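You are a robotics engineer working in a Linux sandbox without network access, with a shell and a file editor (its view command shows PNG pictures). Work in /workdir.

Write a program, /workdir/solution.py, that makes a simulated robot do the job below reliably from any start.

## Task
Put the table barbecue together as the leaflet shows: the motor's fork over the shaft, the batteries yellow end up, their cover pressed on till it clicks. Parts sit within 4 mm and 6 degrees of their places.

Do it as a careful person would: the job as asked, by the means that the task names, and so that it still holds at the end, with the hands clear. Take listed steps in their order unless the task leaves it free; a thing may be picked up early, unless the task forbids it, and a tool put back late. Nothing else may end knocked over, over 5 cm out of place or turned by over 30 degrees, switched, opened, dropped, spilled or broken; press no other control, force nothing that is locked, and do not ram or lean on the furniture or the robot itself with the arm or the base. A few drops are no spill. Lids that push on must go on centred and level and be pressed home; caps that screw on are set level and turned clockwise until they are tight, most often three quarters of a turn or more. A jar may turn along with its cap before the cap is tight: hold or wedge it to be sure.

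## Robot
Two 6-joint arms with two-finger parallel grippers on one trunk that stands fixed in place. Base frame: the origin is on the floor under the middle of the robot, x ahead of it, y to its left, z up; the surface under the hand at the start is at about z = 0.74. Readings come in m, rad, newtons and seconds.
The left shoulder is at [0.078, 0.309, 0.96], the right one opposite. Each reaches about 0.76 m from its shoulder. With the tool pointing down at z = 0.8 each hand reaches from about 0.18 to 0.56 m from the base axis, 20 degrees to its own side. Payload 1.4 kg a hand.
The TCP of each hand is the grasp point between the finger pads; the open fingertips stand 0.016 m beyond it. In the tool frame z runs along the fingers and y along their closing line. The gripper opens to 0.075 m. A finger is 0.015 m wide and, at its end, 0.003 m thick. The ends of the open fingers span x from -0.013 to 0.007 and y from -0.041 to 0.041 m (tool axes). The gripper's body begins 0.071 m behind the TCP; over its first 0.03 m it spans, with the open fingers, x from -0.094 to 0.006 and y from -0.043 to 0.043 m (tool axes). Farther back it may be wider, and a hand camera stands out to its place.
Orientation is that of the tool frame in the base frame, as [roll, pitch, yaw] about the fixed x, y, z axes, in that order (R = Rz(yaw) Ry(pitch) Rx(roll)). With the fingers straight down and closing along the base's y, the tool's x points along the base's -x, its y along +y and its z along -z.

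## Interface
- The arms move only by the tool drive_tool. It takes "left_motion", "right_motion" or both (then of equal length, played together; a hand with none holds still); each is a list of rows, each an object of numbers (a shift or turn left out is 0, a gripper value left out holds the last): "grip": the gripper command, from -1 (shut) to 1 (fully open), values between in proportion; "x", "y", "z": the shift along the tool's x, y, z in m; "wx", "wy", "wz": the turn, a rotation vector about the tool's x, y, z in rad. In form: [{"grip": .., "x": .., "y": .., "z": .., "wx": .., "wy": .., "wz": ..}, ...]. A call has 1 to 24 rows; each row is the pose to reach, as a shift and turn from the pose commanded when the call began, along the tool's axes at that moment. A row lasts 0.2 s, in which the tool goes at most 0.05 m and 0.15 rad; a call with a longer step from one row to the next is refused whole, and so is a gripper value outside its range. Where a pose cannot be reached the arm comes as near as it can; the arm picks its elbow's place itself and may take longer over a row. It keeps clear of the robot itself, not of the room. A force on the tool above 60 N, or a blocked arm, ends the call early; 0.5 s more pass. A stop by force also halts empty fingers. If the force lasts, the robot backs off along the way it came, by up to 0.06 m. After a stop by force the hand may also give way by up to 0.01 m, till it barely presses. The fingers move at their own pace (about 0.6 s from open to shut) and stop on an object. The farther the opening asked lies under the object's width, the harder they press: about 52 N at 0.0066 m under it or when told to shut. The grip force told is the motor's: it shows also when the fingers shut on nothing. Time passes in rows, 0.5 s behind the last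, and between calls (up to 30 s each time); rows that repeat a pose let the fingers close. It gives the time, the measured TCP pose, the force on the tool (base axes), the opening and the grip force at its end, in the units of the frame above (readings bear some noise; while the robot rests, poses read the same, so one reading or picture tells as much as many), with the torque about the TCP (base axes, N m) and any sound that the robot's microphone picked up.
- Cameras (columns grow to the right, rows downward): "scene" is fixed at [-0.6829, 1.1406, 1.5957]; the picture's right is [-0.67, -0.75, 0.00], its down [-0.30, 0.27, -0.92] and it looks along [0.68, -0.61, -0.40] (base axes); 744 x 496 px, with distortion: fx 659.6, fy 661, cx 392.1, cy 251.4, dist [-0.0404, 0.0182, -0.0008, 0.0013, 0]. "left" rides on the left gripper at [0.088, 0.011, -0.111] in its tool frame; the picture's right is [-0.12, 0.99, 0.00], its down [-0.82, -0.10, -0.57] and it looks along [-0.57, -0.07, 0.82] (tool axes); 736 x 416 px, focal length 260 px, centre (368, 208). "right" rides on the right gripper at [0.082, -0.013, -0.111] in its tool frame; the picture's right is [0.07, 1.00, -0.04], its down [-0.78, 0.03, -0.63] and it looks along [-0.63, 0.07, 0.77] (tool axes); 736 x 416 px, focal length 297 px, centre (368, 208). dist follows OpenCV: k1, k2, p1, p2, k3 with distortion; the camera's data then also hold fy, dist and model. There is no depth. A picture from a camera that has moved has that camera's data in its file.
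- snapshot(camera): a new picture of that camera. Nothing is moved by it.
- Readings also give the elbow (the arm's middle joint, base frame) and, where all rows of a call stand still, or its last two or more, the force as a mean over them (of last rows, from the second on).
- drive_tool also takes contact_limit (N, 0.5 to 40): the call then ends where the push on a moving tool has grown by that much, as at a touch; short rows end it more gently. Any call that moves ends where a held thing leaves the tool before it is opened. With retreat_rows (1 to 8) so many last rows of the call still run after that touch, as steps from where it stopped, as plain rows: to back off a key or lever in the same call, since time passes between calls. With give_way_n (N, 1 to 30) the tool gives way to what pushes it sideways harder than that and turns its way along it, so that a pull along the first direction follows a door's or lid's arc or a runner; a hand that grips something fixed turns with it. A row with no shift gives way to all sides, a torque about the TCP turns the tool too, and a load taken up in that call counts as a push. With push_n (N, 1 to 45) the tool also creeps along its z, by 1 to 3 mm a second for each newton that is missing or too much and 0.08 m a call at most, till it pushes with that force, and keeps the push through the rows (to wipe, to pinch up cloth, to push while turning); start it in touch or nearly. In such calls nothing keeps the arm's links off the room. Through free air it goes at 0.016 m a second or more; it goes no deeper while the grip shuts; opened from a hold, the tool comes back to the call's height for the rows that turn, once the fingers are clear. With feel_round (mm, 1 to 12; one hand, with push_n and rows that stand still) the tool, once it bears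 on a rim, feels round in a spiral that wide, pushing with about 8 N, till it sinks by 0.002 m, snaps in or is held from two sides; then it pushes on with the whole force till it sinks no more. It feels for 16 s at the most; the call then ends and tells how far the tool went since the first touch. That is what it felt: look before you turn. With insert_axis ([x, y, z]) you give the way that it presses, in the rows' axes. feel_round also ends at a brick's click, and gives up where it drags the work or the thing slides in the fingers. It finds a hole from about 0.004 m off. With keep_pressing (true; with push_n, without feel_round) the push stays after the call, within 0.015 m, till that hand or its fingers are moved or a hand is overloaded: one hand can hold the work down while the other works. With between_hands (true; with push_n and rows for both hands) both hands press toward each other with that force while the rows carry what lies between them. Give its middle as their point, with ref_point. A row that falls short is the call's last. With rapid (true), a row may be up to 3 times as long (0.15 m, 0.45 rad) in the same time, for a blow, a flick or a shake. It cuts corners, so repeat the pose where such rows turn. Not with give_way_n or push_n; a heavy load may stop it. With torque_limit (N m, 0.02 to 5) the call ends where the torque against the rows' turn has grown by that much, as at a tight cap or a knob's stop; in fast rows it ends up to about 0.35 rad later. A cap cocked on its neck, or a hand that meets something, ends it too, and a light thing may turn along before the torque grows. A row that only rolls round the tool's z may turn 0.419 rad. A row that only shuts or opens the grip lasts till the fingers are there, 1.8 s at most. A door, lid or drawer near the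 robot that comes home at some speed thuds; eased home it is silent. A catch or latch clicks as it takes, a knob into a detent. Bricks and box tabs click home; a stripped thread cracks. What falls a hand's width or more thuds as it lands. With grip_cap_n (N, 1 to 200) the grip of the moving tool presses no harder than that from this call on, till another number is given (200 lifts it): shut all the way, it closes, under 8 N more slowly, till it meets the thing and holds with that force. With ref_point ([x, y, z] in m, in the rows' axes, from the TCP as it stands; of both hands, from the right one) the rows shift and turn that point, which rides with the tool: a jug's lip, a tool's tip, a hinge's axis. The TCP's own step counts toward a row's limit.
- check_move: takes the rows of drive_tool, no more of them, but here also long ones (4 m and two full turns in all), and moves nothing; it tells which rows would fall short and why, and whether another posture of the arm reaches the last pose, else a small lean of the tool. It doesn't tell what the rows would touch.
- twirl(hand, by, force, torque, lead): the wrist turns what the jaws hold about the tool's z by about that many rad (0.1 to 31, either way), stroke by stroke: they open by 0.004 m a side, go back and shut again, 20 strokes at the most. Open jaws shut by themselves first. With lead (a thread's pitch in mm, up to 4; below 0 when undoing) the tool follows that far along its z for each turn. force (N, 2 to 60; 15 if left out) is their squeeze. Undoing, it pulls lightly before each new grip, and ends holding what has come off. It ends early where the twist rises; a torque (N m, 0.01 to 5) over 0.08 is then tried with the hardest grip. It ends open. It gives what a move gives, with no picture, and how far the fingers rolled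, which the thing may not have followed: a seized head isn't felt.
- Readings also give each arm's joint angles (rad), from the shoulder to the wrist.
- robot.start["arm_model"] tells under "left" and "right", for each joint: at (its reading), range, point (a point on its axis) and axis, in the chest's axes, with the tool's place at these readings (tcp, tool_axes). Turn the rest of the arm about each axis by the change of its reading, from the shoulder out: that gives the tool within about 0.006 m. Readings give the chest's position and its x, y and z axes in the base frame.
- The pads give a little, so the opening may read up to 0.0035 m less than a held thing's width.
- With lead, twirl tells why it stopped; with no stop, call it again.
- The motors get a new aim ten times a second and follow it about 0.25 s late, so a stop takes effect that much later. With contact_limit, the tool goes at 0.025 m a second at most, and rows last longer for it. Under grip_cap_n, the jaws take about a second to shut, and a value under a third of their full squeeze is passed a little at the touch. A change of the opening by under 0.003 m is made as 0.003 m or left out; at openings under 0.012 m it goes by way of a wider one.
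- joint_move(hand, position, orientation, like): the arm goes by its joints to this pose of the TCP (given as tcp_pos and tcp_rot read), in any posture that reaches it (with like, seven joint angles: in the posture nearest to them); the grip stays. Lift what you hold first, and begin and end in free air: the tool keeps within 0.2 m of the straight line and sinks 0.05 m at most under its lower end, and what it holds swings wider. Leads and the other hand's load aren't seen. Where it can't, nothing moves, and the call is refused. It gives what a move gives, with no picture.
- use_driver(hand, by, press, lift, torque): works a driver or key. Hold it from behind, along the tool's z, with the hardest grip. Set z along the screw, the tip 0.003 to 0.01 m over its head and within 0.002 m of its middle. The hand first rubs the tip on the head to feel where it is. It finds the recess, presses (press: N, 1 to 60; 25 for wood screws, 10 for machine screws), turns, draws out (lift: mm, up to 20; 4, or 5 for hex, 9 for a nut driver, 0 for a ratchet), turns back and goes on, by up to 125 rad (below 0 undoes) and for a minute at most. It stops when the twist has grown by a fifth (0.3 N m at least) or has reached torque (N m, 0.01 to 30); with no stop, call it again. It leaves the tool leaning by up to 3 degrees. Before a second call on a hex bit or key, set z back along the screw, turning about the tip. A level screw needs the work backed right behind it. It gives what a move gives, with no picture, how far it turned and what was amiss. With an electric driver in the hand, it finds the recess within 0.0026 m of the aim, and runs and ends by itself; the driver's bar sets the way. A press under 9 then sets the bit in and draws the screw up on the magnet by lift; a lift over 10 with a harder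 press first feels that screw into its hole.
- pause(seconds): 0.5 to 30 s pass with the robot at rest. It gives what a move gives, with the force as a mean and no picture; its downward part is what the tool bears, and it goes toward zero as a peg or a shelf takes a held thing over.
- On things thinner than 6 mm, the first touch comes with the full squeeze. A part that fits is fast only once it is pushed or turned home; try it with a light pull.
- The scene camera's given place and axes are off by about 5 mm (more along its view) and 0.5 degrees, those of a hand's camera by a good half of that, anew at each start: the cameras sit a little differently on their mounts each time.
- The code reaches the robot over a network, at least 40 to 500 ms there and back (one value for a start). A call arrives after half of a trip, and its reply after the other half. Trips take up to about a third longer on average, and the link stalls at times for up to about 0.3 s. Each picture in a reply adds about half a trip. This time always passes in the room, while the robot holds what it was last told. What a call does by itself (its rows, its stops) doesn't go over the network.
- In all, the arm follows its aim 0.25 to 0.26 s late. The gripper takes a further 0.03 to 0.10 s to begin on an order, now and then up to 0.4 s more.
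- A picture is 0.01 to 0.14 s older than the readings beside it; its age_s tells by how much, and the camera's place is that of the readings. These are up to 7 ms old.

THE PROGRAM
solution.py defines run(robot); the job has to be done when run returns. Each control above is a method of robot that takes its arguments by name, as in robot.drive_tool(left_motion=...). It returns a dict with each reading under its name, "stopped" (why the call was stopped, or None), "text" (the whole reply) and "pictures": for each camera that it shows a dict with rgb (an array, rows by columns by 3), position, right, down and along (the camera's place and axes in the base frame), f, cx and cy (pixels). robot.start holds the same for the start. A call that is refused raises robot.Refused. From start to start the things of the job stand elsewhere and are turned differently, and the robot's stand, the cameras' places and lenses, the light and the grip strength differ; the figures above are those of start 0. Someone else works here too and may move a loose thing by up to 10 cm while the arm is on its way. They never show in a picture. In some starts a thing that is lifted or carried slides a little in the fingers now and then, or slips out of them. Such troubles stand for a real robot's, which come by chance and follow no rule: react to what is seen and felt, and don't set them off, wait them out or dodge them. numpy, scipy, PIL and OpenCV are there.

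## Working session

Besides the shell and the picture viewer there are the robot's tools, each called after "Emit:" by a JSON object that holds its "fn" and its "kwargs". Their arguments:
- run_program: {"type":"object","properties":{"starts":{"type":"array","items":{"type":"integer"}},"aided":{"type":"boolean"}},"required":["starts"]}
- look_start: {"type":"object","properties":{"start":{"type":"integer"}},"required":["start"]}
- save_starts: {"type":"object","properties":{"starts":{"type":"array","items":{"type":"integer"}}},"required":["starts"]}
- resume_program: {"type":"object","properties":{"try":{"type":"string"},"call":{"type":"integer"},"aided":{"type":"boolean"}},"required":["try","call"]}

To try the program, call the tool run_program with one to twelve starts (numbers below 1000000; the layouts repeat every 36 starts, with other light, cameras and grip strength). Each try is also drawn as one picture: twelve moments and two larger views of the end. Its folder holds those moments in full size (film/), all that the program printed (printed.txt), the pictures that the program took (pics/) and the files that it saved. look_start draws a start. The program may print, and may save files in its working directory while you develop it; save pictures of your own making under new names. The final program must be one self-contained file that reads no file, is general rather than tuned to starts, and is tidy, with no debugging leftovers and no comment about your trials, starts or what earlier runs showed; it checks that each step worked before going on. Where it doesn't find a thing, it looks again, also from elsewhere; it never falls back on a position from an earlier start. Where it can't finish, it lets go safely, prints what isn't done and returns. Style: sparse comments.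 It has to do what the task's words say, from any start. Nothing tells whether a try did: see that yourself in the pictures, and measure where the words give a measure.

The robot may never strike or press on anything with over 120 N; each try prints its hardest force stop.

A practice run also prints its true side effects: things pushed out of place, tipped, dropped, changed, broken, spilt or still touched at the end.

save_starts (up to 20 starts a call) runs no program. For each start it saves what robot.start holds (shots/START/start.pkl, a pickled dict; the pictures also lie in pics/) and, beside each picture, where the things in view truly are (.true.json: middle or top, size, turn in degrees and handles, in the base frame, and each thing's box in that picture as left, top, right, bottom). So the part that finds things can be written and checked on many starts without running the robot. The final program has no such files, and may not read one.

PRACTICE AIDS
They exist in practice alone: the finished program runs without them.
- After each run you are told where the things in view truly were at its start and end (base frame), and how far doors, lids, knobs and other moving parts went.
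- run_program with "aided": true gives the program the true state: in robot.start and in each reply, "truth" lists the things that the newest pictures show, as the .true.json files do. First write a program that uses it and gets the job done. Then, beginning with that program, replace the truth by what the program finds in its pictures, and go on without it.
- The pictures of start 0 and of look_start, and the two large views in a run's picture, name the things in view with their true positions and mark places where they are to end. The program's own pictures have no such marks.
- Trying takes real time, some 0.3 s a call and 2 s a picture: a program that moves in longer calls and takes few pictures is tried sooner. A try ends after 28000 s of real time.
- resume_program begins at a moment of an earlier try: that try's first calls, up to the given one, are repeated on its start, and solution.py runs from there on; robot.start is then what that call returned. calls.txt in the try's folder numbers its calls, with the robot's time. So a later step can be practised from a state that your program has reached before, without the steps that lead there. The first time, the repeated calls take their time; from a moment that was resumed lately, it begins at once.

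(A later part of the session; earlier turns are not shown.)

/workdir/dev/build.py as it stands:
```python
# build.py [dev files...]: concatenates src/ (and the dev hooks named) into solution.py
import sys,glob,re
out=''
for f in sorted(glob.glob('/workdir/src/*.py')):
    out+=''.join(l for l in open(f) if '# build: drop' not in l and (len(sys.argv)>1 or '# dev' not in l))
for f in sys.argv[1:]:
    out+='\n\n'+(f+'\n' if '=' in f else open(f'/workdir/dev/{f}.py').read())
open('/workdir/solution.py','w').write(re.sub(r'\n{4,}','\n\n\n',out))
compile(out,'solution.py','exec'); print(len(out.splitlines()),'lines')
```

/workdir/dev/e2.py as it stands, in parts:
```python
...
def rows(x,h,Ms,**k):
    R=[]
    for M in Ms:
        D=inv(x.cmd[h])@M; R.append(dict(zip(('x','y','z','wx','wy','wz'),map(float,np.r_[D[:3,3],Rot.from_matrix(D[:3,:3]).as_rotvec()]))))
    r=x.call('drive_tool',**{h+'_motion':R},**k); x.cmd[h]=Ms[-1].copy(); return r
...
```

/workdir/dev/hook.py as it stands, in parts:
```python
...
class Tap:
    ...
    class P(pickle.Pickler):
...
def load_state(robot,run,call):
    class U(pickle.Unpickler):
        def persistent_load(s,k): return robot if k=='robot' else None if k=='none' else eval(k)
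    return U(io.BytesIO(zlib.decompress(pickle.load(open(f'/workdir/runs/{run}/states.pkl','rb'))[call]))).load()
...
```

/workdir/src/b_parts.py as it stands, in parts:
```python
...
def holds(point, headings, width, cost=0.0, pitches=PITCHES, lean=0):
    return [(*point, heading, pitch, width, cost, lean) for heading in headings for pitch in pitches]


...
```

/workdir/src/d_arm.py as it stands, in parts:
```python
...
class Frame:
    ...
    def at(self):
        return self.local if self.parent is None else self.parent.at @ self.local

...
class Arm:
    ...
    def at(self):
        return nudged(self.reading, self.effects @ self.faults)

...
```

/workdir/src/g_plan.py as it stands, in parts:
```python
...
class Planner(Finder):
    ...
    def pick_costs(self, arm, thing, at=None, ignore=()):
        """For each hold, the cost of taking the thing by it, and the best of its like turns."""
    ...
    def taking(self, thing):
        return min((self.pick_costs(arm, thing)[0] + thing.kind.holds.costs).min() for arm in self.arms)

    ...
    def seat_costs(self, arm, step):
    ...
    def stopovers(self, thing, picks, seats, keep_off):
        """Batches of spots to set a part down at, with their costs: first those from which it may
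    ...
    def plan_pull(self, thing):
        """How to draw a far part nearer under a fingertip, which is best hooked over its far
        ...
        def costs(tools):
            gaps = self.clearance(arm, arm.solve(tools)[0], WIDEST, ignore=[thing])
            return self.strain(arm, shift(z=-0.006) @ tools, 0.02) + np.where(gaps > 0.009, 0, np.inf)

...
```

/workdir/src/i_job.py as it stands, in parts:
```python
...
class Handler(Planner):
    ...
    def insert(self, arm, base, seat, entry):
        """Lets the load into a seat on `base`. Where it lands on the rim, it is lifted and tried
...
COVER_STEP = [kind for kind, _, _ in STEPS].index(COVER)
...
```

```bash
cd /workdir && cat src/g_plan.py
```

```text
from f_find import *  # build: drop


# ---------------------------------------------------------------- planning

REGRIP_COST, DRAG_COST, PULL_COST, HOPELESS_COST = 2.5, 2.0, 4.6, 9.0


class Planner(Finder):
    """Chooses grips, places to set parts down, and where the trough has to stand."""

    def grips(self, kind):
        holds = kind.holds
        return pose(holds.axes, holds.points * self.scale - PAD * holds.axes[..., 2])

    def opening(self, kind, hold):
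        width = kind.holds.widths[hold] * self.scale
        return np.clip(WIDEST, width + 0.009, width + 2 * kind.play)

    def lift(self, thing):
        """How far a part has to be raised to come free."""
        kind = thing.kind
        return 0.008 + (kind.entry if thing.rides_on(self.trough) or thing.fallen else kind.lift)

    def seat_on_trough(self, step):
        _, place, yaw = STEPS[step]
        return pose(rz(yaw * DEG), np.multiply(place, MM * self.scale))

    def riders(self):
        """The trough and all that is on it."""
        return [thing for thing in self.things if thing.rides_on(self.trough)]

    # grips

    def strain(self, arm, tools, rise, rough=False):
        """What it costs to come near the arm's limits at the poses and `rise` above them."""
        solve = arm.joints_for if rough else arm.solve
        spare = np.minimum(solve(tools)[1], solve(shift(z=rise) @ tools)[1]) - 0.03 * rough
        return np.where(spare > 0.025, 8 * (0.25 - spare).clip(0), np.inf)

    def pick_costs(self, arm, thing, at=None, ignore=()):
        """For each hold, the cost of taking the thing by it, and the best of its like turns."""
        kind, real = thing.kind, at is None
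        tools = (thing.at if real else at) @ kind.turns[:, None] @ self.grips(kind)
        distinct, first, back = np.unique(tools.reshape(-1, 16).round(5) + 0, True, True, axis=0)
        distinct = distinct.reshape(-1, 4, 4)
        lift = self.lift(thing) if real else 0.018
        costs = self.strain(arm, distinct, lift)
        for tool in thing.tried * real:
            costs += 2 * np.exp(-norm(twist_between(tool, distinct) * np.repeat([50, 4], 3), axis=1) ** 2)
        holds = first % tools.shape[1]
        widths = kind.holds.widths[holds] * self.scale
        for width in np.unique(widths[np.isfinite(costs)]):
            some = np.isfinite(costs) & (widths == width)
            there = distinct[some]
            angles = arm.solve(np.array([there, there @ shift(z=-0.04), shift(z=lift) @ there]))[0]
            gaps = self.clearance(arm, angles, self.opening(kind, holds[some][0]),
                                  ignore=ignore if real else [thing]).min(0)
            if real:
                shut = self.clearance(arm, angles[0], width + 0.004, ignore=[thing, *ignore])
                gaps = np.minimum(gaps, shut + 0.001)
            tight = 500 * max(0, width + 0.009 - WIDEST)
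            costs[some] += tight + np.where(gaps > 0.002, 100 * (0.004 - gaps).clip(0), np.inf)
        costs = costs[back].reshape(tools.shape[:2]) + kind.turn_costs[:, None]
        return costs.min(0), costs.argmin(0)

    def taking(self, thing):
        return min((self.pick_costs(arm, thing)[0] + thing.kind.holds.costs).min() for arm in self.arms)

    def room_costs(self, arm, step):
        """For each hold, the cost of its own, and none but if the hand has room at the seat."""
        kind, size = STEPS[step][0], pose(np.eye(3) * self.scale)
        bodies = [self.trough.body] + [(STEPS[k][0].shape, self.trough.at @ self.seat_on_trough(k) @ size)
                                       for k in range(step)]
        tools = self.trough.at @ self.seat_on_trough(step) @ self.grips(kind)
        costs = kind.holds.costs.copy()
        for width in np.unique(kind.holds.widths):
            some, balls = kind.holds.widths == width, arm.hand_balls(width * self.scale + 0.004)
            radii = balls[:, 3] + 0.005 * (balls[:, 3] > 0.008)
            gaps = self.gap(apply(tools[some], balls[:, :3]), radii, bodies)
            costs[some] += np.where(gaps > -0.003, 500 * (0.001 - gaps).clip(0), np.inf)
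        return costs

    def seat_costs(self, arm, step):
        kind = STEPS[step][0]
        tools = self.trough.at @ self.seat_on_trough(step) @ self.grips(kind)
        costs = self.room_costs(arm, step) + self.strain(arm, tools, kind.entry + 0.02)
        some = np.isfinite(costs)
        if some.any():
            gaps = self.clearance(arm, arm.solve(tools[some])[0], 0.03,
                                  ignore=self.riders() + [self.parts[step]])
            costs[some] += np.where(gaps > 0.008, 0, np.inf)
        return costs

    def plan_direct(self, step):
        """The cheapest arm, hold and like turn that bring a step's part to its seat in one go."""
        plans = []
        for arm in self.arms:
            costs, turns = self.pick_costs(arm, self.parts[step])
            costs += self.seat_costs(arm, step)
            plans.append((costs.min(), arm, costs.argmin(), turns[costs.argmin()]))
        return min(plans, key=lambda plan: plan[0])

    # the table from above

    def free_map(self, bodies, above=0.0):
        """Each cell's distance from the bodies' parts that stand higher than `above`."""
        free = np.ones(MAP_SIZE, np.uint8)
        for shape, placement in bodies:
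            for hull in shape.hulls:
                corners = apply(placement, hull)
                if corners[:, 2].max() > self.level + above:
                    patch(free, corners, 0)
        return cv2.distanceTransform(free, cv2.DIST_L2, 5).clip(0, 100) * CELL

    def mark_table(self):
        """The table is trusted only as far as things stand on it."""
        area = np.zeros(MAP_SIZE, np.uint8)
        patch(area, np.concatenate([apply(thing.body[1], thing.kind.shape.corners)
                                    for thing in self.things if thing.parent is self.table]), 1)
        self.inland = cv2.distanceTransform(area, cv2.DIST_L2, 5) * CELL

    def free_spots(self, thing, lie, keep_off=()):
        """Poses on the table where the thing has room, and a cost for tight ones."""
        period = thing.kind.period if abs(lie[2, 2]) > 0.9 else 2 * np.pi
        x, y, yaw = combinations(np.arange(0.2, 0.72, 0.025), np.arange(-0.75, 0.5, 0.025),
                                 np.arange(0, period - DEG, 30 * DEG))
        spots = pose(rz(yaw), np.c_[x, y, 0 * x + self.level])
        bodies = [t.body for t in self.things if t is not thing] + list(keep_off)
        outline = footprint(apply(lie, thing.kind.shape.probes) * self.scale)
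        room = least_on(self.free_map(bodies), spots, outline)
        good = (room > 0.018) & (least_on(self.inland, spots, outline) > 0.003)
        return spots[good] @ self.lying(lie), 40 * (0.045 - room[good]).clip(0)

    def can_lay(self, arm, place, rise):
        """Whether the arm, with its load as it now sits in the hand, reaches a place and has room."""
        angles, spare = arm.solve(shift(z=np.array([0, rise])) @ place @ inv(arm.held.local))
        return spare.min() > -0.03 and self.clearance(arm, angles[0], arm.width) > -0.005

    def plan_spot(self, arm, near, lies, otherwise=None):
        """The spot of the table, nearest to a pose, that has room for the load and the hand."""
        thing = arm.held
        spots = np.concatenate([self.free_spots(thing, lie)[0] for lie in lies])
        spots = (spots[:, None] @ thing.kind.few_turns).reshape(-1, 4, 4)
        tools = spots @ inv(thing.local)
        costs = (self.strain(arm, tools, 0.03, rough=True)
                 + norm(twist_between(near, spots) * [10, 10, 10, 3, 3, 0.5], axis=1))
        best = np.argsort(costs)[:1500]
        gaps = self.clearance(arm, arm.solve(tools[best])[0], arm.width + 0.008)
        costs = costs[best] + np.where(gaps > 0, 300 * (0.01 - gaps).clip(0), np.inf)
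        return spots[best[costs.argmin()]] if np.isfinite(costs).any() else otherwise

    def stopovers(self, thing, picks, seats, keep_off):
        """Batches of spots to set a part down at, with their costs: first those from which it may
        go straight on, and for a fallen part then roomy ones, to turn it over in."""
        kind, grips = thing.kind, self.grips(thing.kind)
        spots, crowded = self.free_spots(thing, kind.lies[0], keep_off)

        def cheapest(arm, costs):
            holds = [k for k in np.lexsort((costs, ~kind.holds.usual)) if np.isfinite(costs[k])][:40]
            tools = (kind.few_turns[:, None] @ grips[holds]).reshape(-1, 4, 4)
            return (self.strain(arm, spots[:, None] @ tools, 0.02, rough=True)
                    + np.resize(costs[holds], len(tools))).min(1, initial=np.inf)

        rough = (np.minimum(*map(cheapest, self.arms, picks + kind.holds.costs))
                 + np.minimum(*map(cheapest, self.arms, seats))
                 + crowded + norm(spots[:, :3, 3] - thing.at[:3, 3], axis=1))
        order = np.argsort(rough)[:min(60, np.isfinite(rough).sum())]
        for first in range(0, len(order), 10):
            yield [(spots[k], crowded[k]) for k in order[first:first + 10]]
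        roomy = []
        for lie, arm in product(kind.lies * int(thing.fallen), self.arms):
            spots, crowded = self.free_spots(thing, lie, keep_off)
            order = np.argsort(crowded + 5 * np.abs(norm((spots[:, :3, 3] - arm.foot)[:, :2], axis=1) - 0.36)
                               + np.abs(spots[:, 1, 3]))
            firsts = np.unique(spots[order, :3, :3].round(3) + 0, True, axis=0)[1]
            roomy += [(spots[k], crowded[k]) for k in order[firsts]]
        if roomy:
            yield roomy

    def plan_shift(self, step, keep_off=()):
        """Where to set a step's part down on the cheapest way to its seat: arm, hold, turn, spot."""
        thing, kind = self.parts[step], STEPS[step][0]
        picks, likes = np.swapaxes([self.pick_costs(arm, thing) for arm in self.arms], 0, 1)
        seats = np.array([kind.holds.costs if keep_off else self.seat_costs(arm, step) for arm in self.arms])
        for batch in self.stopovers(thing, picks, seats, keep_off):
            spots, crowded = zip(*batch)
            there, turns = np.moveaxis([[self.pick_costs(arm, thing, spot) for arm in self.arms]
                                        for spot in spots], 2, 0)
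            to_go = seats
            for _ in range(1 + 3 * thing.fallen):
                onward = (there + to_go).min((1, 2)) + crowded + REGRIP_COST
                costs = there + kind.holds.costs + onward[:, None, None]
                to_go = np.minimum(seats, costs.min(0))
            if np.isfinite(costs + picks).any():
                best = spot, side, hold = np.unravel_index((costs + picks).argmin(), costs.shape)
                return self.arms[side], hold, int(likes[side, hold]), spots[spot] @ kind.turns[int(turns[best])]
        return None

    def plan_press(self, step):
        """An arm, and where its fingertips go on the top of a seated part, in the trough's axes."""
        heading, pitch = combinations(np.arange(0, 360, 15) * DEG, np.arange(0, 25, 5) * DEG)
        touches = (self.seat_on_trough(step) @ shift(z=STEPS[step][0].shape.high[2] * self.scale)
                   @ pose(rz(heading) @ ry(-pitch) @ DOWN) @ shift(z=-0.015))
        tools, plans = self.trough.at @ touches, []
        for arm in self.arms:
            gaps = self.clearance(arm, arm.solve(tools)[0], 0.024, ignore=[self.parts[step]])
            costs = (self.strain(arm, tools, 0.03) + 8 * pitch + np.abs(np.sin(heading))
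                     + np.where(gaps > 0.002, 0, np.inf))
            plans.append((costs.min(), arm, touches[costs.argmin()]))
        return min(plans, key=lambda plan: plan[0])

    def plan_pull(self, thing):
        """How to draw a far part nearer under a fingertip, which is best hooked over its far
        edge: the arm, its pose and the way."""
        shape, placement = thing.body
        corners = apply(placement, shape.corners)
        top = np.r_[apply(placement, shape.middle)[:2], corners[:, 2].max()]
        arm = min(self.arms, key=lambda one: norm(top - one.foot))
        if thing.parent is not self.table or norm(top - arm.foot) < 0.57:
            return None
        radial = np.arctan2(*(top - arm.foot)[1::-1])
        line = top + np.outer(np.arange(60) * MM, rz(radial)[:, 0])
        edge = (shape.depth(apply(inv(placement), line[:50] - 0.002 * UP)) > 0).sum()
        heading, pitch, roll, out = combinations(radial + np.arange(-30, 31, 10) * DEG, np.arange(30, 81, 5) * DEG,
                                                 np.array([-90, -60, -30, 30, 60, 90]) * DEG, (4, edge + 2, edge + 8))
        axes = rz(heading) @ ry(-pitch) @ DOWN @ rz(roll)
        tips = finger_sections()[0] * MM + [0, WIDEST / 2, 0]
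        tips = np.r_[tips, tips * [1, -1, 1]] @ axes.mT
        low = tips[..., 2:] < tips[..., 2:].min(1, keepdims=True) + MM
        tools = pose(axes, line[out.astype(int)] - (tips * low).sum(1) / low.sum(1))

        def costs(tools):
            gaps = self.clearance(arm, arm.solve(tools)[0], WIDEST, ignore=[thing])
            return self.strain(arm, shift(z=-0.006) @ tools, 0.02) + np.where(gaps > 0.009, 0, np.inf)

        first = (costs(tools) + 4 * tools[:, 2, 2] + 3 * np.abs(np.cos(roll))
                 + 3 * (out < edge) + (out < edge + 8))
        tools, first = tools[np.isfinite(first)], first[np.isfinite(first)]
        room = self.free_map([t.body for t in self.things if t is not thing])
        outline, plans = footprint(corners - top), []
        for angle in radial + np.arange(-60, 61, 20) * DEG if len(tools) else ():
            ways, worst = np.outer(np.arange(11) * -0.015, rz(angle)[:, 0]), 0
            gaps = least_on(room, pose(position=top + ways), outline)
            for way, gap in zip(ways[1:], gaps[1:]):
                worst = np.maximum(worst, first + costs(shift(*way) @ tools))
                if gap < min(0.02, gaps[0] - 0.003) or np.isinf(worst).all():
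                    break
                if norm(way) > 0.02:
                    taking = self.pick_costs(arm, thing, shift(*way) @ thing.at)[0] + thing.kind.holds.costs
                    cost = worst.min() + min(taking.min(), HOPELESS_COST) + 10 * norm(top + way - arm.foot)
                    plans.append((cost + 6 * norm(way), arm, tools[worst.argmin()], way))
        return min(plans, key=lambda plan: plan[0])[1:] if plans else None

    # the trough's place

    def stand_costs(self, stands, steps, rough):
        """For each pose of the trough, what the steps would cost. The first has to be possible."""
        total = np.zeros(len(stands))
        for step, holds in steps:
            kind, alive = STEPS[step][0], np.isfinite(total)
            best = np.full(alive.sum(), np.inf if step == steps[0][0] else HOPELESS_COST)
            for arm, costs in zip(self.arms, holds):
                for hold in np.nonzero(np.isfinite(costs) & kind.holds.usual)[0]:
                    open_to = best > costs[hold]
                    if open_to.any():
                        tools = stands[alive][open_to] @ (self.seat_on_trough(step) @ self.grips(kind)[hold])
                        cost = costs[hold] + self.strain(arm, tools, kind.entry + 0.025, rough)
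                        rear = apply(tools, [arm.mount[:3, 3], (-0.08, 0, -0.08)])
                        cost[rear[..., 0].min(1) < 0.19] = np.inf
                        best[open_to] = np.minimum(best[open_to], cost)
            total[alive] += best
            total[total > total.min() + 16] = np.inf
        return total

    def overhang_costs(self, stands, things):
        """What it costs that the finished barbecue would come near tall things or the robot."""
        outline = footprint(np.concatenate([apply(self.seat_on_trough(step), kind.shape.probes * self.scale)
                                            for step, (kind, _, _) in enumerate(STEPS)]), 0.02)
        room = self.free_map([thing.body for thing in things] + [(TRUNK, np.eye(4))], 0.11)
        return 400 * (0.04 - least_on(room, stands, outline)).clip(0)

    def rehearse(self, stand, steps):
        """What the steps would cost with the trough at one pose, minding all that is in the way."""
        before, total = [(thing.parent, thing.local) for thing in self.things], 0
        self.trough.local = inv(self.table.at) @ stand
        for step in steps:
            thing = self.parts[step]
            picks = np.array([self.pick_costs(arm, thing)[0] for arm in self.arms])
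            seats = np.array([self.seat_costs(arm, step) for arm in self.arms])
            regrip = REGRIP_COST if thing.parent is self.table else np.inf
            total += min((picks + seats).min(), min(picks.min() + regrip, 2 * HOPELESS_COST)
                         + min(seats.min(), 2 * HOPELESS_COST)) * (1 + (step == steps[0]))
            thing.parent, thing.local = self.trough, self.seat_on_trough(step)
        for thing, (parent, local) in zip(self.things, before):
            thing.parent, thing.local = parent, local
        return total

    def plan_drag(self, steps, reluctance):
        """The trough's way to the best place for the steps, and the small parts that bar it."""
        here, riders = self.trough.at, self.riders()
        grid = [here[0, 3] + np.arange(-30, 8) * 0.018, here[1, 3] + np.arange(-14, 15) * 0.018,
                yaw_of(here) + np.arange(-20, 21) * 9 * DEG]
        x, y, yaw = combinations(*grid)
        number = np.arange(len(x)).reshape([len(g) for g in grid])
        stands, start = pose(rz(yaw), np.c_[x, y, 0 * x + here[2, 3]]), number[30, 14, 20]

        outline = footprint(np.concatenate([apply(inv(here) @ t.body[1], t.kind.shape.probes)
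                                            for t in riders] + [TROUGH_FLOOR * self.scale]))
        tiers = np.array([0, 0.036, 0.053, 0.075])
        tier = np.searchsorted(tiers, outline[:, 2] - 0.005).clip(1) - 1
        near = np.nonzero((least_on(self.inland, stands, outline[tier == 0]) > 0.012)
                          | (norm(stands[:, :3, 3] - here[:3, 3], axis=1) < 0.04)
                          & (np.abs(yaw - yaw[start]) < 10 * DEG))[0]

        def gaps(things, tiers):
            least, bodies = np.zeros(len(stands)), [thing.body for thing in things]
            least[near] = np.min([least_on(self.free_map(bodies, above), stands[near], outline[tier == k])
                                  for k, above in enumerate(tiers)], 0)
            return least

        rest = [t for t in self.things if t not in riders and t.rides_on(self.table)]
        small = [t for t in rest if t.kind in (MOTOR, BATTERY, COVER)]
        groups = [[t for t in rest if t not in small]] + [[t] for t in small]
        passing = np.array([gaps(group, tiers) for group in groups])
        beside = np.array([gaps([t for t in group if t in self.parts], 0 * tiers) for group in groups])
        crowded = 60 * (0.03 - beside).clip(0) + 4 * (beside < 0.005)
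        crowded[0] /= 4

        moves = np.array([m for m in product((-1, 0, 1), repeat=3) if any(m)])
        inner = np.intersect1d(number[1:-1, 1:-1, 1:-1], near)
        tails = np.repeat(inner, len(moves))
        heads = tails + np.tile(moves @ number.strides // number.itemsize, len(inner))
        lengths = np.tile(norm(moves * [0.018, 0.018, 0.025], axis=1), len(inner))
        ways = []
        for stays in product((True, False), repeat=len(small)):
            stays = np.array([True, *stays])
            gap = passing[stays].min(0)
            free = gap[heads] > min(0.009, gap[start] - 0.002)
            weights = lengths * (2 + 500 * (0.025 - gap[heads]).clip(0))
            graph = csr_matrix((weights[free], (tails[free], heads[free])), (len(x), len(x)))
            cost, before = dijkstra(graph, indices=start, return_predecessors=True)
            cost += reluctance * (cost > 0) + REGRIP_COST * (~stays).sum() + crowded[stays].sum(0)
            ways.append((cost, before, [t for t, stay in zip(small, stays[1:]) if not stay]))

        holds = []
        for step in steps:
            regrip = REGRIP_COST if self.parts[step].parent is self.table else np.inf
            holds.append((step, [self.room_costs(arm, step) + np.minimum(
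                self.pick_costs(arm, self.parts[step], ignore=riders)[0], regrip) for arm in self.arms]))
        way = np.min([cost for cost, _, _ in ways], 0)
        goals = np.nonzero(np.isfinite(way))[0]
        way[goals] += self.overhang_costs(stands[goals], rest) * (steps != [0])
        for rough in (True, False):
            total = way[goals] + self.stand_costs(stands[goals], holds, rough)
            goals = goals[np.argsort(total)[:min(200, np.isfinite(total).sum())]]
        trials = [start]
        for goal in goals:
            apart = norm(twist_between(stands[goal], stands[trials]) * np.repeat([1, 0.12], 3), axis=1)
            if len(trials) < 10 and apart.min() > 0.005 * len(trials):
                trials.append(goal)
        path = [min(trials, key=lambda goal: way[goal] + self.rehearse(stands[goal], steps))]
        _, before, barring = min(ways, key=lambda one: one[0][path[0]])
        while path[-1] != start:
            path.append(before[path[-1]])
        corners = np.c_[x, y, yaw][path[::-1]]
        corners[1:-1] = (corners[:-2] + 2 * corners[1:-1] + corners[2:]) / 4
        return pose(rz(corners[:, 2]), np.insert(corners[:, :2], 2, here[2, 3], 1)), barring

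    def plan_trough_grip(self, path):
        """The arm and hold that take the trough farthest along its way."""
        grips, riders, plans = self.grips(TROUGH), self.riders(), []
        for arm in self.arms:
            costs = self.pick_costs(arm, self.trough)[0] + TROUGH.holds.costs
            for hold in np.nonzero(np.isfinite(costs))[0]:
                angles, spare = arm.solve(path @ grips[hold])
                free = (spare > 0.025) & (self.clearance(arm, angles, 0.02, ignore=riders) > 0.012)
                reach = np.cumprod(free).sum()
                while 1 < reach < len(path) and spare[reach - 1] < 0.12:
                    reach -= 1
                cost = costs[hold] + 4 * (0.25 - spare[reach - 1]).clip(0)
                plans.append((cost - 0.6 * reach - 3 * (reach == len(path)), arm, hold, reach))
        plans = [plan for plan in plans if plan[3] > 1]
        return min(plans, key=lambda plan: plan[0])[1:] if plans else None
```

```bash
cd /workdir && cat dev/rp.py && cat dev/hook.py && ls dev && grep -n "STATE" runs/039_start195/out.txt | tail -30
```

```text
# replay of logged replies into the current build (python dev/build.py hook r0 first)
import sys; sys.path.insert(0,'/workdir')
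import solution as S, builtins
from solution import *
P=builtins.print
class Done(Exception): pass
class Replay:
    class Refused(Exception): pass
    def __init__(s,log,i,end): s.log,s.i,s.end=log,i,end
    def __getattr__(s,n):
        def f(**k):
            s.i+=1
            if s.i>s.end or s.log[s.i][0]!=n: raise Done(f'{s.i} {n}')
            r=dict(s.log[s.i][2])
            if 'refused' in r: raise s.Refused(r['refused'])
            r['pictures']={c:{**p,'rgb':cv2.imdecode(p['rgb'],1)} for c,p in r['pictures'].items()}
            return r
        return f
def opened(run):
    return pickle.load(open(f'/workdir/runs/{run}/log.pkl','rb'))['log'],sorted(pickle.load(open(f'/workdir/runs/{run}/states.pkl','rb')))
def true_of(log,i,thing):
    T=[x for x in log[i][2].get('truth') or [] if x['name'].split()[-1]==thing.kind.name.split()[-1]]
    m=apply(thing.body[1],thing.kind.shape.middle)
    return min(T,key=lambda x:norm(m-x['centre'])) if T else None
# ---- dev hooks: logging
import pickle, time, traceback, builtins
np.set_printoptions(precision=2,suppress=True,linewidth=200)
LOG=[]; FITS=[]; OUT=[]; T0=time.time()
def print(*a,**k): OUT.append(' '.join(str(x) for x in a))
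def say(*a): print(*a); builtins.print(*a)
NOTES=[]
def note(a):
    print('NOTE',a,len(LOG))
    if len(a)<3 or a not in NOTES[-1:]: NOTES.append(a)
class Tap:
    def __init__(s,r): s.r=r; s.start=r.start; s.Refused=r.Refused; LOG.append(('start',{},s.slim(r.start))); s.clock=0
    def slim(s,r):
        r=dict(r); r['pictures']={c:{**p,'rgb':cv2.imencode('.png',p['rgb'])[1]} for c,p in r.get('pictures',{}).items()}; return r
    def __getattr__(s,n):
        def f(**k):
            try: r=getattr(s.r,n)(**k)
            except s.r.Refused as e: print('   REFUSED',n,e); LOG.append((n,k,{'refused':str(e)})); raise
            LOG.append((n,k,s.slim(r))); s.clock=r.get('clock',s.clock)
            odd={a:b for a,b in r.items() if not a.startswith(('left_','right_','chest','left joints','right joints')) and a not in('text','pictures','clock','truth','taken','stopped','stops so far')}
            if odd or r['stopped']: print('   !!',len(LOG)-1,n,str(odd or r['stopped'])[:260])
            return r
        return f
_fit=Room.fit
def fit(s,view,thing,*a,**k):
    t=time.time(); F=_fit(s,view,thing,*a,**k); d=twist_between(thing.at,F.at)/sigmas(1,1,1,1,1,1)
    sl,no=s.expect(view,thing)
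    FITS.append(dict(pic=view.id,kind=thing.kind.name,camera=view.camera,guess=thing.at,at=F.at,scale=s.scale,score=F.score,length=F.length,spread=sl@s.belief.spread@sl.T+no,others=[(o.kind.name,o.at) for o in s.things if o is not thing]))
    print(f'     fit {len(FITS)-1} pic {view.id} {thing.kind.name} {F.score:.2f}/{F.length:.0f} d',d.round(1),f'scale {s.scale:.4f}')
    return F
Room.fit=fit
MASKS={}
def tight(s,arm,g,path):
    G=s.clearance(arm,path,arm.width,s.load_of(arm)); G0=s.clearance(arm,path,arm.width); A=s.gap_between_arms(arm,path)-.02; k=np.minimum(G,A).argmin()
    c,r,tool=arm.balls(path[k],arm.width)
    if arm.held: l=apply(tool,s.load_of(arm)); c=np.r_[c,l]; r=np.r_[r,0*l[:,0]]
    w=min([(s.gap(c,r,[t.body]),t.kind.name) for t in s.things if t is not arm.held]+[(s.gap(c,r,[(TRUNK,np.eye(4))]),'trunk')])
    print(f'  TIGHT {g:.2f} at {k}/{len(path)} all {G[k]*1000:.0f} noload {G0[k]*1000:.0f} arms {A[k]*1000:.0f} {w[1]} {w[0]*1000:.0f}',path[0],path[-1])
Room.tight=tight
_look=Room.look
def look(s,arm=None):
    v=_look(s,arm); v.id=len(LOG)-1; MASKS[v.id]=np.packbits(v.clear); return v
Room.look=look
def finish():
    import re
    say(re.sub(r'(spit:[lr]\d+@-?\d+ ){6}','SP ',' '.join(NOTES)).replace(' is not where it should be',' LOST').replace('[the ','[')[:900],f'{time.time()-T0:.0f}s')
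    open('out.txt','w').write('\n'.join(OUT)); pickle.dump(dict(log=LOG,fits=FITS,masks=MASKS),open('log.pkl','wb')); pickle.dump(STATES,open('states.pkl','wb'))
import io,zlib,glob
STATES={}
def dump_state(job):
    G={id(v):k for k,v in globals().items() if isinstance(v,(Kind,Shape)) or isinstance(v,type) and v.__module__==Job.__module__}
    G.update({id(k):f'LEAFLETS[{i}]' for i,k in enumerate(LEAFLETS)})
    class P(pickle.Pickler):
        def persistent_id(s,o): return 'robot' if o is job.robot else 'none' if isinstance(o,View) else G.get(id(o))
    b=io.BytesIO(); P(b).dump(job); STATES[len(LOG)-1]=zlib.compress(b.getvalue(),1); print('STATE',len(LOG)-1)
def load_state(robot,run,call):
    class U(pickle.Unpickler):
        def persistent_load(s,k): return robot if k=='robot' else None if k=='none' else eval(k)
    return U(io.BytesIO(zlib.decompress(pickle.load(open(f'/workdir/runs/{run}/states.pkl','rb'))[call]))).load()
def dumping(cls,name):
    f=getattr(cls,name)
    def g(s,*a,**k):
        if isinstance(s.robot,Tap): dump_state(s)
        return f(s,*a,**k)
    setattr(cls,name,g)
dumping(Job,'act')
def tru(*names):
    r=[r for _,_,r in LOG if r.get('truth')]
    return ' | '.join(f"{x['name'].split()[-1]} {x['centre']} {x['yaw']:.0f} t{x.get('tilt')}" for x in (r[-1]['truth'] if r else []) if x['name'].split()[-1] in names)
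def truths():
    T={}
    for _,_,r in LOG:
        t=r.get('truth') or []
        if isinstance(t,dict): t=t['things']
        N={}
        for a in t: N.setdefault(a['name'].split()[-1],{})[tuple(a['centre'])]=a
        for n,v in N.items():
            if len(v)>=len(T.get(n,[])): T[n]=list(v.values())
    return T
def from_truth(job,T,wide=sigmas(3,3,.3,.15,.15,2)):
    s=T['trough'][0]['size'][0]/.312; z=T['trough'][0]['foot_top_z'][0]+.002
    job.belief.scale=s; job.table.local[2,3]=z
    P=lambda t,dy=0:pose(rz((t['yaw']+dy)*DEG),(*t['centre'][:2],z))
    job.add(TROUGH,P(T['trough'][0])@shift(-.025*s,-.0225*s),wide)
    for n,k in dict(grate=GRATE,battery=BATTERY,cover=COVER,guard=GUARD).items():
        for t in T.get(n,[]): job.add(k,P(t),wide)
    job.add(MOTOR,P(T['motor'][0])@shift(.0055*s),wide)
    for n,k,dy in (('rest',REST_RACK,0),('shaft',CRADLE,0),('spit',SPIT_RACK,90)):
        M=P(T[n][0],dy); M[:2,3]=np.mean([t['centre'][:2] for t in T[n]],0); M=M@shift(-STOCK[k][0][1][0]*MM*s)
        job.add(k,M,wide)
    if 'leaflet' in T: job.add(LEAFLETS[9],T['leaflet'],wide)
def assign(job):
    job.trough=job.all(TROUGH)[0]; job.parts=[]
    for kind,*_ in STEPS: job.parts.append([t for t in job.all(kind) if t not in job.parts][0])
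    job.mark_table()
ba.pkl
ba.py
ba0.py
ba2.py
ba3.py
bt.py
build.py
c.py
ca.py
ce.py
crop.py
cv.py
e1.py
e2.py
e3.py
ed.py
endoff.py
eo.py
ff.py
fitg.py
ft.py
hook.py
kin.py
kin20.pkl
lay.py
leaf.pkl
leaf.py
lv.py
md.py
mk.py
mock.py
mont.py
mv.py
o.sh
old
params.json
pm.py
r0.py
r1.py
r2.py
r3.py
r4.py
r5.py
r6.py
r7.py
r8.py
refine.py
rel.py
replay.py
rp.py
sf.py
sl.py
stiff.py
t1.py
t2.py
tr.py
truth.py
v.py
v.sh
vz.py
xlib.py
1257:STATE 157
1420:STATE 182
1471:STATE 193
1611:STATE 213
1659:STATE 223
1826:STATE 245
1879:STATE 255
2015:STATE 274
2126:STATE 279
2175:STATE 290
2323:STATE 311
2372:STATE 322
2521:STATE 345
2541:STATE 359
2588:STATE 369
2591:STATE 370
2611:STATE 383
2730:STATE 387
2737:STATE 391
2744:STATE 395
2751:STATE 399
2758:STATE 403
2765:STATE 407
2772:STATE 411
2779:STATE 415
2786:STATE 419
2793:STATE 423
2800:STATE 427
2807:STATE 431
2814:STATE 435
```

```bash
cd /workdir && python dev/build.py hook r0 && cat > /tmp/a.py <<'E'
import sys; sys.path.insert(0,'/workdir/dev'); from rp import *
job=load_state(None,'039_start195',391)
t=job.parts[COVER_STEP]
P(t.at, t.fallen, t.pulls, len(t.tried))
P('taking',job.taking(t))
for arm in job.arms:
    c=job.pick_costs(arm,t)[0]
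    for k in np.nonzero(np.isfinite(c))[0]: P(arm.side,k,c[k],t.kind.holds.costs[k],t.kind.holds.rows[k])
import time; t0=time.time()
pl=job.plan_pull(t); P(pl and (pl[0].side,pl[1],pl[2]),time.time()-t0)
for o in job.things: P(o.kind.name,o.at[:3,3])
E
python /tmp/a.py
```

```text
2770 lines
[[-0.63  0.78  0.02  0.67]
 [ 0.78  0.63 -0.   -0.22]
 [-0.01  0.01 -1.    0.76]
 [ 0.    0.    0.    1.  ]] True 1 2
taking 7.500955617964358
right 113 0.5009556179643582 7.0 [   0.     0.    14.5   90.  -135.    41.6    4.5    0. ]
right 137 0.5009556179643582 7.0 [   0.     0.    14.5  -90.  -135.    41.6    4.5    0. ]
('right', array([[ 0.14, -0.67,  0.73,  0.74],
       [-0.9 ,  0.22,  0.38, -0.22],
       [-0.41, -0.71, -0.57,  0.8 ],
       [ 0.  ,  0.  ,  0.  ,  1.  ]]), array([-0.15, -0.02, -0.  ])) 5.617117881774902
trough [ 0.4  -0.04  0.74]
rack of the spits [0.5  0.23 0.74]
spit [0.46 0.11 0.76]
spit [0.46 0.16 0.76]
spit [0.46 0.2  0.76]
spit [0.46 0.25 0.76]
spit [0.46 0.3  0.76]
spit [0.46 0.34 0.76]
grate [ 0.4  -0.04  0.79]
rack of the rests [ 0.32 -0.36  0.74]
spit rest [ 0.41 -0.12  0.85]
spit rest [0.39 0.03 0.85]
leaflet [0.75 0.23 0.74]
motor [ 0.25 -0.16  0.81]
cog guard [ 0.34 -0.57  0.74]
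cradle of the shaft [ 0.36 -0.45  0.74]
worm shaft [ 0.41 -0.14  0.85]
battery [ 0.25 -0.18  0.85]
battery [ 0.24 -0.15  0.85]
battery cover [ 0.67 -0.22  0.76]
```

```bash
cd /workdir && grep -n "COVER = " -A14 src/b_parts.py && grep -n "class Kind" -A50 src/b_parts.py && grep -n "class Holds" -A30 src/b_parts.py; cat > /tmp/a.py <<'E'
import sys; sys.path.insert(0,'/workdir/dev'); from rp import *
job=load_state(None,'039_start195',391)
t=job.parts[COVER_STEP]; step=COVER_STEP; kind=t.kind
picks, likes = np.swapaxes([job.pick_costs(arm, t) for arm in job.arms], 0, 1)
seats = np.array([job.seat_costs(arm, step) for arm in job.arms])
P('seats',np.isfinite(seats).sum(1),seats.min(1))
for batch in job.stopovers(t,picks,seats,()):
    P('batch',len(batch))
    for spot,cr in batch:
        th=np.array([job.pick_costs(arm,t,spot)[0] for arm in job.arms])
        P(spot[:3,3],spot[2,:3],round(cr,2),np.isfinite(th).sum(1),th[1,[113,137]],(th+seats).min())
E
python /tmp/a.py
```

```text
208:COVER = Kind("battery cover", Shape(*cover_solids(), 1.5), twins=[rx(np.pi)],
209-             lies=[np.eye(3), rx(QUARTER), ry(QUARTER)], entry=28,
210-             holds=[holds((0, 0, 17), ACROSS, 41.6), holds((0, 0, 21), ALONG, 70.5, 3),
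211-                    tip_holds(14, 21, ACROSS, 41.6, 1.5), tip_holds(26, 22, ACROSS, 41.6, 2.5),
212-                    tip_holds(14, 22, ALONG, 70.5, 4.5),
213-                    holds((0, 0, 14.5), ACROSS, 41.6, RESCUE, ALL_ROUND),
214-                    holds((0, 0, 14.5), [0], 70.5, RESCUE + 1, ALL_ROUND)]
215-             + [holds((-14, 0, 14.5), [0], 28.7, RESCUE, range(30, 151, 15), 90 * s) for s in SIDES])
216-SPIT = Kind("spit", Shape(spit_solids()), (0,), ROLLS, lift=14, entry=17, slack=(3, 1.2), play=6,
217-            holds=[holds((x, 0, 0), ALONG, 3.8, x / 100) for x in (0, 35)]
218-            + [holds((-80, 0, 0), ALONG, 18, 1), holds((80, 0, 0), ALONG, 3.8, RESCUE)])
219-GUARD = Kind("cog guard", Shape(*guard_solids()), lies=[np.eye(3), rx(116 * DEG)], entry=16, slack=(3.4, 2),
220-             holds=[holds((0, 0, 17), AROUND, 19.2), tip_holds(4, 21, AROUND, 19.2, 2)])
221-REST_RACK = Kind("rack of the rests", Shape(rest_rack_solids()))
222-CRADLE = Kind("cradle of the shaft", Shape(cradle_solids()))
159:class Kind:
160-    """A kind of thing. `yaws` and `rolls` are the turns that leave it the same, `twins` those that
161-    nearly do, and `lies` those that it can rest in. `lift` and `entry` tell how deep it sits in its
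162-    rack and in its seat, `slack` how loosely, and `play` how far the jaws open past it. It counts
163-    as seen when the share `plain` of its edges is found."""
164-
165-    def __init__(self, name, shape, yaws=ALONG, rolls=(0,), twins=(), lies=(np.eye(3),), holds=(),
166-                 lift=10, entry=0, slack=(1, 1), play=14, plain=0.4):
167-        self.name, self.shape, self.holds, self.plain = name, shape, Holds(holds), plain
168-        roll, yaw = combinations(rolls, yaws)
169-        self.turns, self.period = pose(rz(yaw * DEG) @ rx(roll * DEG)), 2 * np.pi / len(yaws)
170-        self.turn_costs = (roll != 0) * (2 + np.abs(roll) / 30)
171-        self.few_turns = self.turns[roll == 0][::len(yaws) // 6 or 1]
172-        middle = shift(z=shape.middle[2])
173-        self.twins = [middle @ pose(twin) @ inv(middle) for twin in twins]
174-        self.lies = [pose(lie, -(shape.corners @ lie[2]).min() * UP) for lie in lies]
175-        self.lift, self.entry, self.play = lift * MM, entry * MM, play * MM
176-        self.slack = np.multiply(slack, MM)
177-
178-
179-QUARTER = np.pi / 2
180-TROUGH = Kind("trough", Shape(trough_solids()), (0,), play=9, plain=0.35, holds=(
181-    [holds((x, s * 70.9, 93), ALONG, 2.5, abs(x) / 150) for s in SIDES for x in (-45, 0, 45)]
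182-    + [holds((t * 87, s * 74.9, 95), ALONG, 10.8, 0.7) for s in SIDES for t in SIDES]
183-    + [holds((s * 119.2, y, 93), ACROSS, 2.5, 0.4) for s in SIDES for y in (-30, 15)]))
184-GRATE = Kind("grate", Shape(grate_solids()), entry=62, slack=(4, 4), plain=0.33,
185-             holds=[holds((0, 0, 46), [heading], width, cost + max(0, pitch - 42) / 4, [pitch])
186-                    for headings, width, cost in ((ALONG, 11.6, 0), (ACROSS, 42.4, 0.6))
187-                    for heading in headings for pitch in PITCHES]
188-             + [holds((0, 0, 48), ACROSS, 42.4, 1, (-22, -8))])
189-REST = Kind("spit rest", Shape(rest_solids()), lies=[rx(QUARTER)], lift=22, entry=27, plain=0.3,
190-            holds=[holds((x, 0, 19), ALONG, 3.3, abs(x) / 60) for x in (-38.5, 0, 38.5)]
191-            + [holds((x, -s * 6, 18.45), ALONG, 37, RESCUE + abs(x) / 60, [0], s * 90)
192-               for x in (-38.5, 0, 38.5) for s in SIDES])
193-SHAFT = Kind("worm shaft", Shape(shaft_solids(), ragged=0.08), rolls=ROLLS, lift=14, entry=11, slack=(3, 1.4),
194-             play=9, plain=0.28,
195-             holds=[holds((x, 0, 2), ALONG, 13.4, abs(x) / 35 + 0.4 * (lean == 0), lean=lean)
196-                    for x in (-40, 0, 40) for lean in (0, -8)]
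197-             + [holds((s * 80, 0, 2), ALONG, 13.4, RESCUE) for s in SIDES])
198-MOTOR = Kind("motor", Shape(*motor_solids(), 1.5), (0,), twins=[rz(np.pi), rx(np.pi), ry(np.pi)],
199-             lies=[rx(k * QUARTER) for k in range(4)] + [ry(QUARTER), ry(-77 * DEG)], entry=12.5,
200-             holds=[holds((0, 0, 50), ALONG, 63.4), holds((0, 0, 58), ACROSS, 34.6, 0.4),
201-                    holds((0, 0, 33), ALONG, 63.4, RESCUE, ALL_ROUND),
202-                    holds((0, 0, 16), ACROSS, 34.6, RESCUE, [p for p in ALL_ROUND if abs(p) > 80])])
203-BATTERY = Kind("battery", Shape(*battery_solids(), 1.5), AROUND, twins=[ry(np.pi)],
204-               lies=[ry(k * QUARTER) for k in range(3)], entry=29.5,
205-               holds=[holds((0, 0, 40), AROUND, 25), tip_holds(4, 44, (0, 5, 10), 25, 2),
206-                      holds((0, 0, 27), [0], 25, RESCUE, ALL_ROUND)]
207-               + [holds((0, -3 * s, 23.3), [0], 46.5, RESCUE + 1, [0], 90 * s) for s in SIDES])
208-COVER = Kind("battery cover", Shape(*cover_solids(), 1.5), twins=[rx(np.pi)],
209-             lies=[np.eye(3), rx(QUARTER), ry(QUARTER)], entry=28,
146:class Holds:
147-    """Ways to grip a kind of part: the pads' middle, the tool's axes, the width and a cost."""
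148-
149-    def __init__(self, families):
150-        rows = np.reshape(sum(families, []), (-1, 8))
151-        heading, pitch, width, cost, lean = rows[:, 3:].T
152-        self.points, self.widths = rows[:, :3] * MM, width * MM
153-        self.axes = rx(lean * DEG) @ rz(heading * DEG) @ ry(-pitch * DEG) @ DOWN
154-        self.costs = cost + ((pitch / 40) ** 2 - pitch.clip(None, 0) / 40).clip(None, 2.5)
155-        self.usual = (heading % 45 == 0) & (pitch % 10 == 0) & (cost < 1.1)
156-        self.rows = rows  # dev
157-
158-
159-class Kind:
160-    """A kind of thing. `yaws` and `rolls` are the turns that leave it the same, `twins` those that
161-    nearly do, and `lies` those that it can rest in. `lift` and `entry` tell how deep it sits in its
162-    rack and in its seat, `slack` how loosely, and `play` how far the jaws open past it. It counts
163-    as seen when the share `plain` of its edges is found."""
164-
165-    def __init__(self, name, shape, yaws=ALONG, rolls=(0,), twins=(), lies=(np.eye(3),), holds=(),
166-                 lift=10, entry=0, slack=(1, 1), play=14, plain=0.4):
167-        self.name, self.shape, self.holds, self.plain = name, shape, Holds(holds), plain
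168-        roll, yaw = combinations(rolls, yaws)
169-        self.turns, self.period = pose(rz(yaw * DEG) @ rx(roll * DEG)), 2 * np.pi / len(yaws)
170-        self.turn_costs = (roll != 0) * (2 + np.abs(roll) / 30)
171-        self.few_turns = self.turns[roll == 0][::len(yaws) // 6 or 1]
172-        middle = shift(z=shape.middle[2])
173-        self.twins = [middle @ pose(twin) @ inv(middle) for twin in twins]
174-        self.lies = [pose(lie, -(shape.corners @ lie[2]).min() * UP) for lie in lies]
175-        self.lift, self.entry, self.play = lift * MM, entry * MM, play * MM
176-        self.slack = np.multiply(slack, MM)
seats [27 54] [0.56 0.  ]
batch 60
[0.62 0.   0.74] [0. 0. 1.] 0.0 [2 0] [inf inf] inf
[0.62 0.03 0.74] [0. 0. 1.] 0.0 [4 0] [inf inf] inf
[0.6  0.   0.74] [0. 0. 1.] 0.04 [0 0] [inf inf] inf
[0.62 0.   0.74] [0. 0. 1.] 0.0 [2 0] [inf inf] 1.0
[0.6  0.   0.74] [0. 0. 1.] 0.04 [6 0] [inf inf] 1.146911199092865
[0.6  0.   0.74] [0. 0. 1.] 0.01 [0 0] [inf inf] inf
[ 0.45 -0.25  0.74] [0. 0. 1.] 0.11 [ 0 41] [inf inf] 0.0625
[ 0.42 -0.22  0.74] [0. 0. 1.] 0.01 [ 0 28] [inf inf] 0.2977021921195494
[ 0.4  -0.22  0.74] [0. 0. 1.] 0.0 [ 0 41] [inf inf] 0.0
[ 0.42 -0.25  0.74] [0. 0. 1.] 0.0 [ 0 34] [inf inf] 0.0
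[ 0.45 -0.25  0.74] [0. 0. 1.] 0.11 [ 0 36] [inf inf] 0.0
[ 0.45 -0.22  0.74] [0. 0. 1.] 0.04 [ 0 83] [inf inf] 0.006642638006568689
[0.32 0.05 0.77] [0. 1. 0.] 1.0 [52  2] [inf inf] 3.385970419484475
[0.6  0.   0.77] [0. 1. 0.] 0.0 [2 0] [inf inf] inf
[0.6  0.   0.77] [0. 1. 0.] 0.0 [1 0] [inf inf] inf
[0.6  0.   0.77] [0. 1. 0.] 0.11 [0 0] [inf inf] inf
[0.57 0.   0.77] [0. 1. 0.] 0.0 [0 0] [inf inf] inf
[0.3  0.08 0.77] [0. 1. 0.] 0.84 [3 0] [inf inf] inf
[0.57 0.   0.77] [0. 1. 0.] 0.0 [2 0] [inf inf] inf
[0.6  0.   0.77] [0. 1. 0.] 0.07 [0 0] [inf inf] inf
[0.57 0.   0.77] [0. 1. 0.] 0.04 [0 0] [inf inf] inf
[0.6  0.03 0.77] [0. 1. 0.] 0.0 [0 0] [inf inf] inf
[0.6  0.03 0.77] [0. 1. 0.] 0.0 [2 0] [inf inf] inf
[0.6  0.03 0.77] [0. 1. 0.] 0.0 [0 0] [inf inf] inf
[ 0.42 -0.25  0.77] [0. 1. 0.] 0.0 [ 0 15] [inf inf] inf
[ 0.42 -0.25  0.77] [0. 1. 0.] 0.0 [ 0 10] [inf inf] inf
[ 0.42 -0.25  0.77] [0. 1. 0.] 0.0 [0 8] [inf inf] inf
[ 0.42 -0.25  0.77] [0. 1. 0.] 0.0 [0 7] [inf inf] inf
[ 0.42 -0.25  0.77] [0. 1. 0.] 0.0 [0 9] [inf inf] inf
[ 0.4  -0.22  0.77] [0. 1. 0.] 0.0 [ 0 11] [inf inf] 7.06242843442044
[ 0.4  -0.22  0.77] [0. 1. 0.] 0.0 [ 0 13] [inf inf] inf
[ 0.4  -0.22  0.77] [0. 1. 0.] 0.0 [0 7] [inf inf] 6.890625
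[ 0.4  -0.22  0.77] [0. 1. 0.] 0.0 [ 0 13] [inf inf] 6.595982304761063
[ 0.4  -0.22  0.77] [0. 1. 0.] 0.0 [ 0 61] [inf inf] 2.53971909790022
[ 0.4  -0.22  0.77] [0. 1. 0.] 0.0 [ 0 60] [inf inf] 1.6900000000000002
[ 0.4  -0.2   0.77] [0. 1. 0.] 0.0 [ 0 58] [inf inf] 1.6900000000000002
[0.3  0.05 0.76] [-1.  0.  0.] 1.0 [11  0] [inf inf] inf
[0.62 0.   0.76] [-1.  0.  0.] 0.0 [1 0] [inf inf] inf
[ 0.6  -0.02  0.76] [-1.  0.  0.] 0.0 [0 0] [inf inf] inf
[0.62 0.   0.76] [-1.  0.  0.] 0.0 [1 0] [inf inf] inf
[0.6  0.   0.76] [-1.  0.  0.] 0.04 [1 0] [inf inf] inf
[0.6  0.   0.76] [-1.  0.  0.] 0.04 [2 0] [inf inf] inf
[0.57 0.   0.76] [-1.  0.  0.] 0.04 [2 0] [inf inf] inf
[0.62 0.   0.76] [-1.  0.  0.] 0.0 [1 0] [inf inf] inf
[0.6  0.   0.76] [-1.  0.  0.] 0.0 [0 0] [inf inf] inf
[0.62 0.   0.76] [-1.  0.  0.] 0.0 [0 0] [inf inf] inf
[0.6  0.03 0.76] [-1.  0.  0.] 0.0 [2 0] [inf inf] inf
[0.6  0.03 0.76] [-1.  0.  0.] 0.0 [0 0] [inf inf] inf
[ 0.42 -0.25  0.76] [-1.  0.  0.] 0.0 [ 0 12] [inf inf] inf
[ 0.42 -0.25  0.76] [-1.  0.  0.] 0.0 [0 6] [inf inf] inf
[ 0.42 -0.25  0.76] [-1.  0.  0.] 0.0 [0 6] [inf inf] inf
[ 0.42 -0.25  0.76] [-1.  0.  0.] 0.11 [0 8] [inf inf] inf
[ 0.42 -0.25  0.76] [-1.  0.  0.] 0.0 [0 8] [inf inf] inf
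[ 0.42 -0.22  0.76] [-1.  0.  0.] 0.2 [ 0 11] [inf inf] inf
[ 0.42 -0.22  0.76] [-1.  0.  0.] 0.07 [ 0 11] [inf inf] inf
[ 0.42 -0.22  0.76] [-1.  0.  0.] 0.04 [0 6] [inf inf] inf
[ 0.4  -0.22  0.76] [-1.  0.  0.] 0.0 [ 0 13] [inf inf] inf
[ 0.4  -0.22  0.76] [-1.  0.  0.] 0.0 [ 0 27] [inf inf] inf
[ 0.4  -0.22  0.76] [-1.  0.  0.] 0.0 [ 0 26] [inf inf] inf
[ 0.4  -0.2   0.76] [-1.  0.  0.] 0.0 [ 0 26] [inf inf] inf
```

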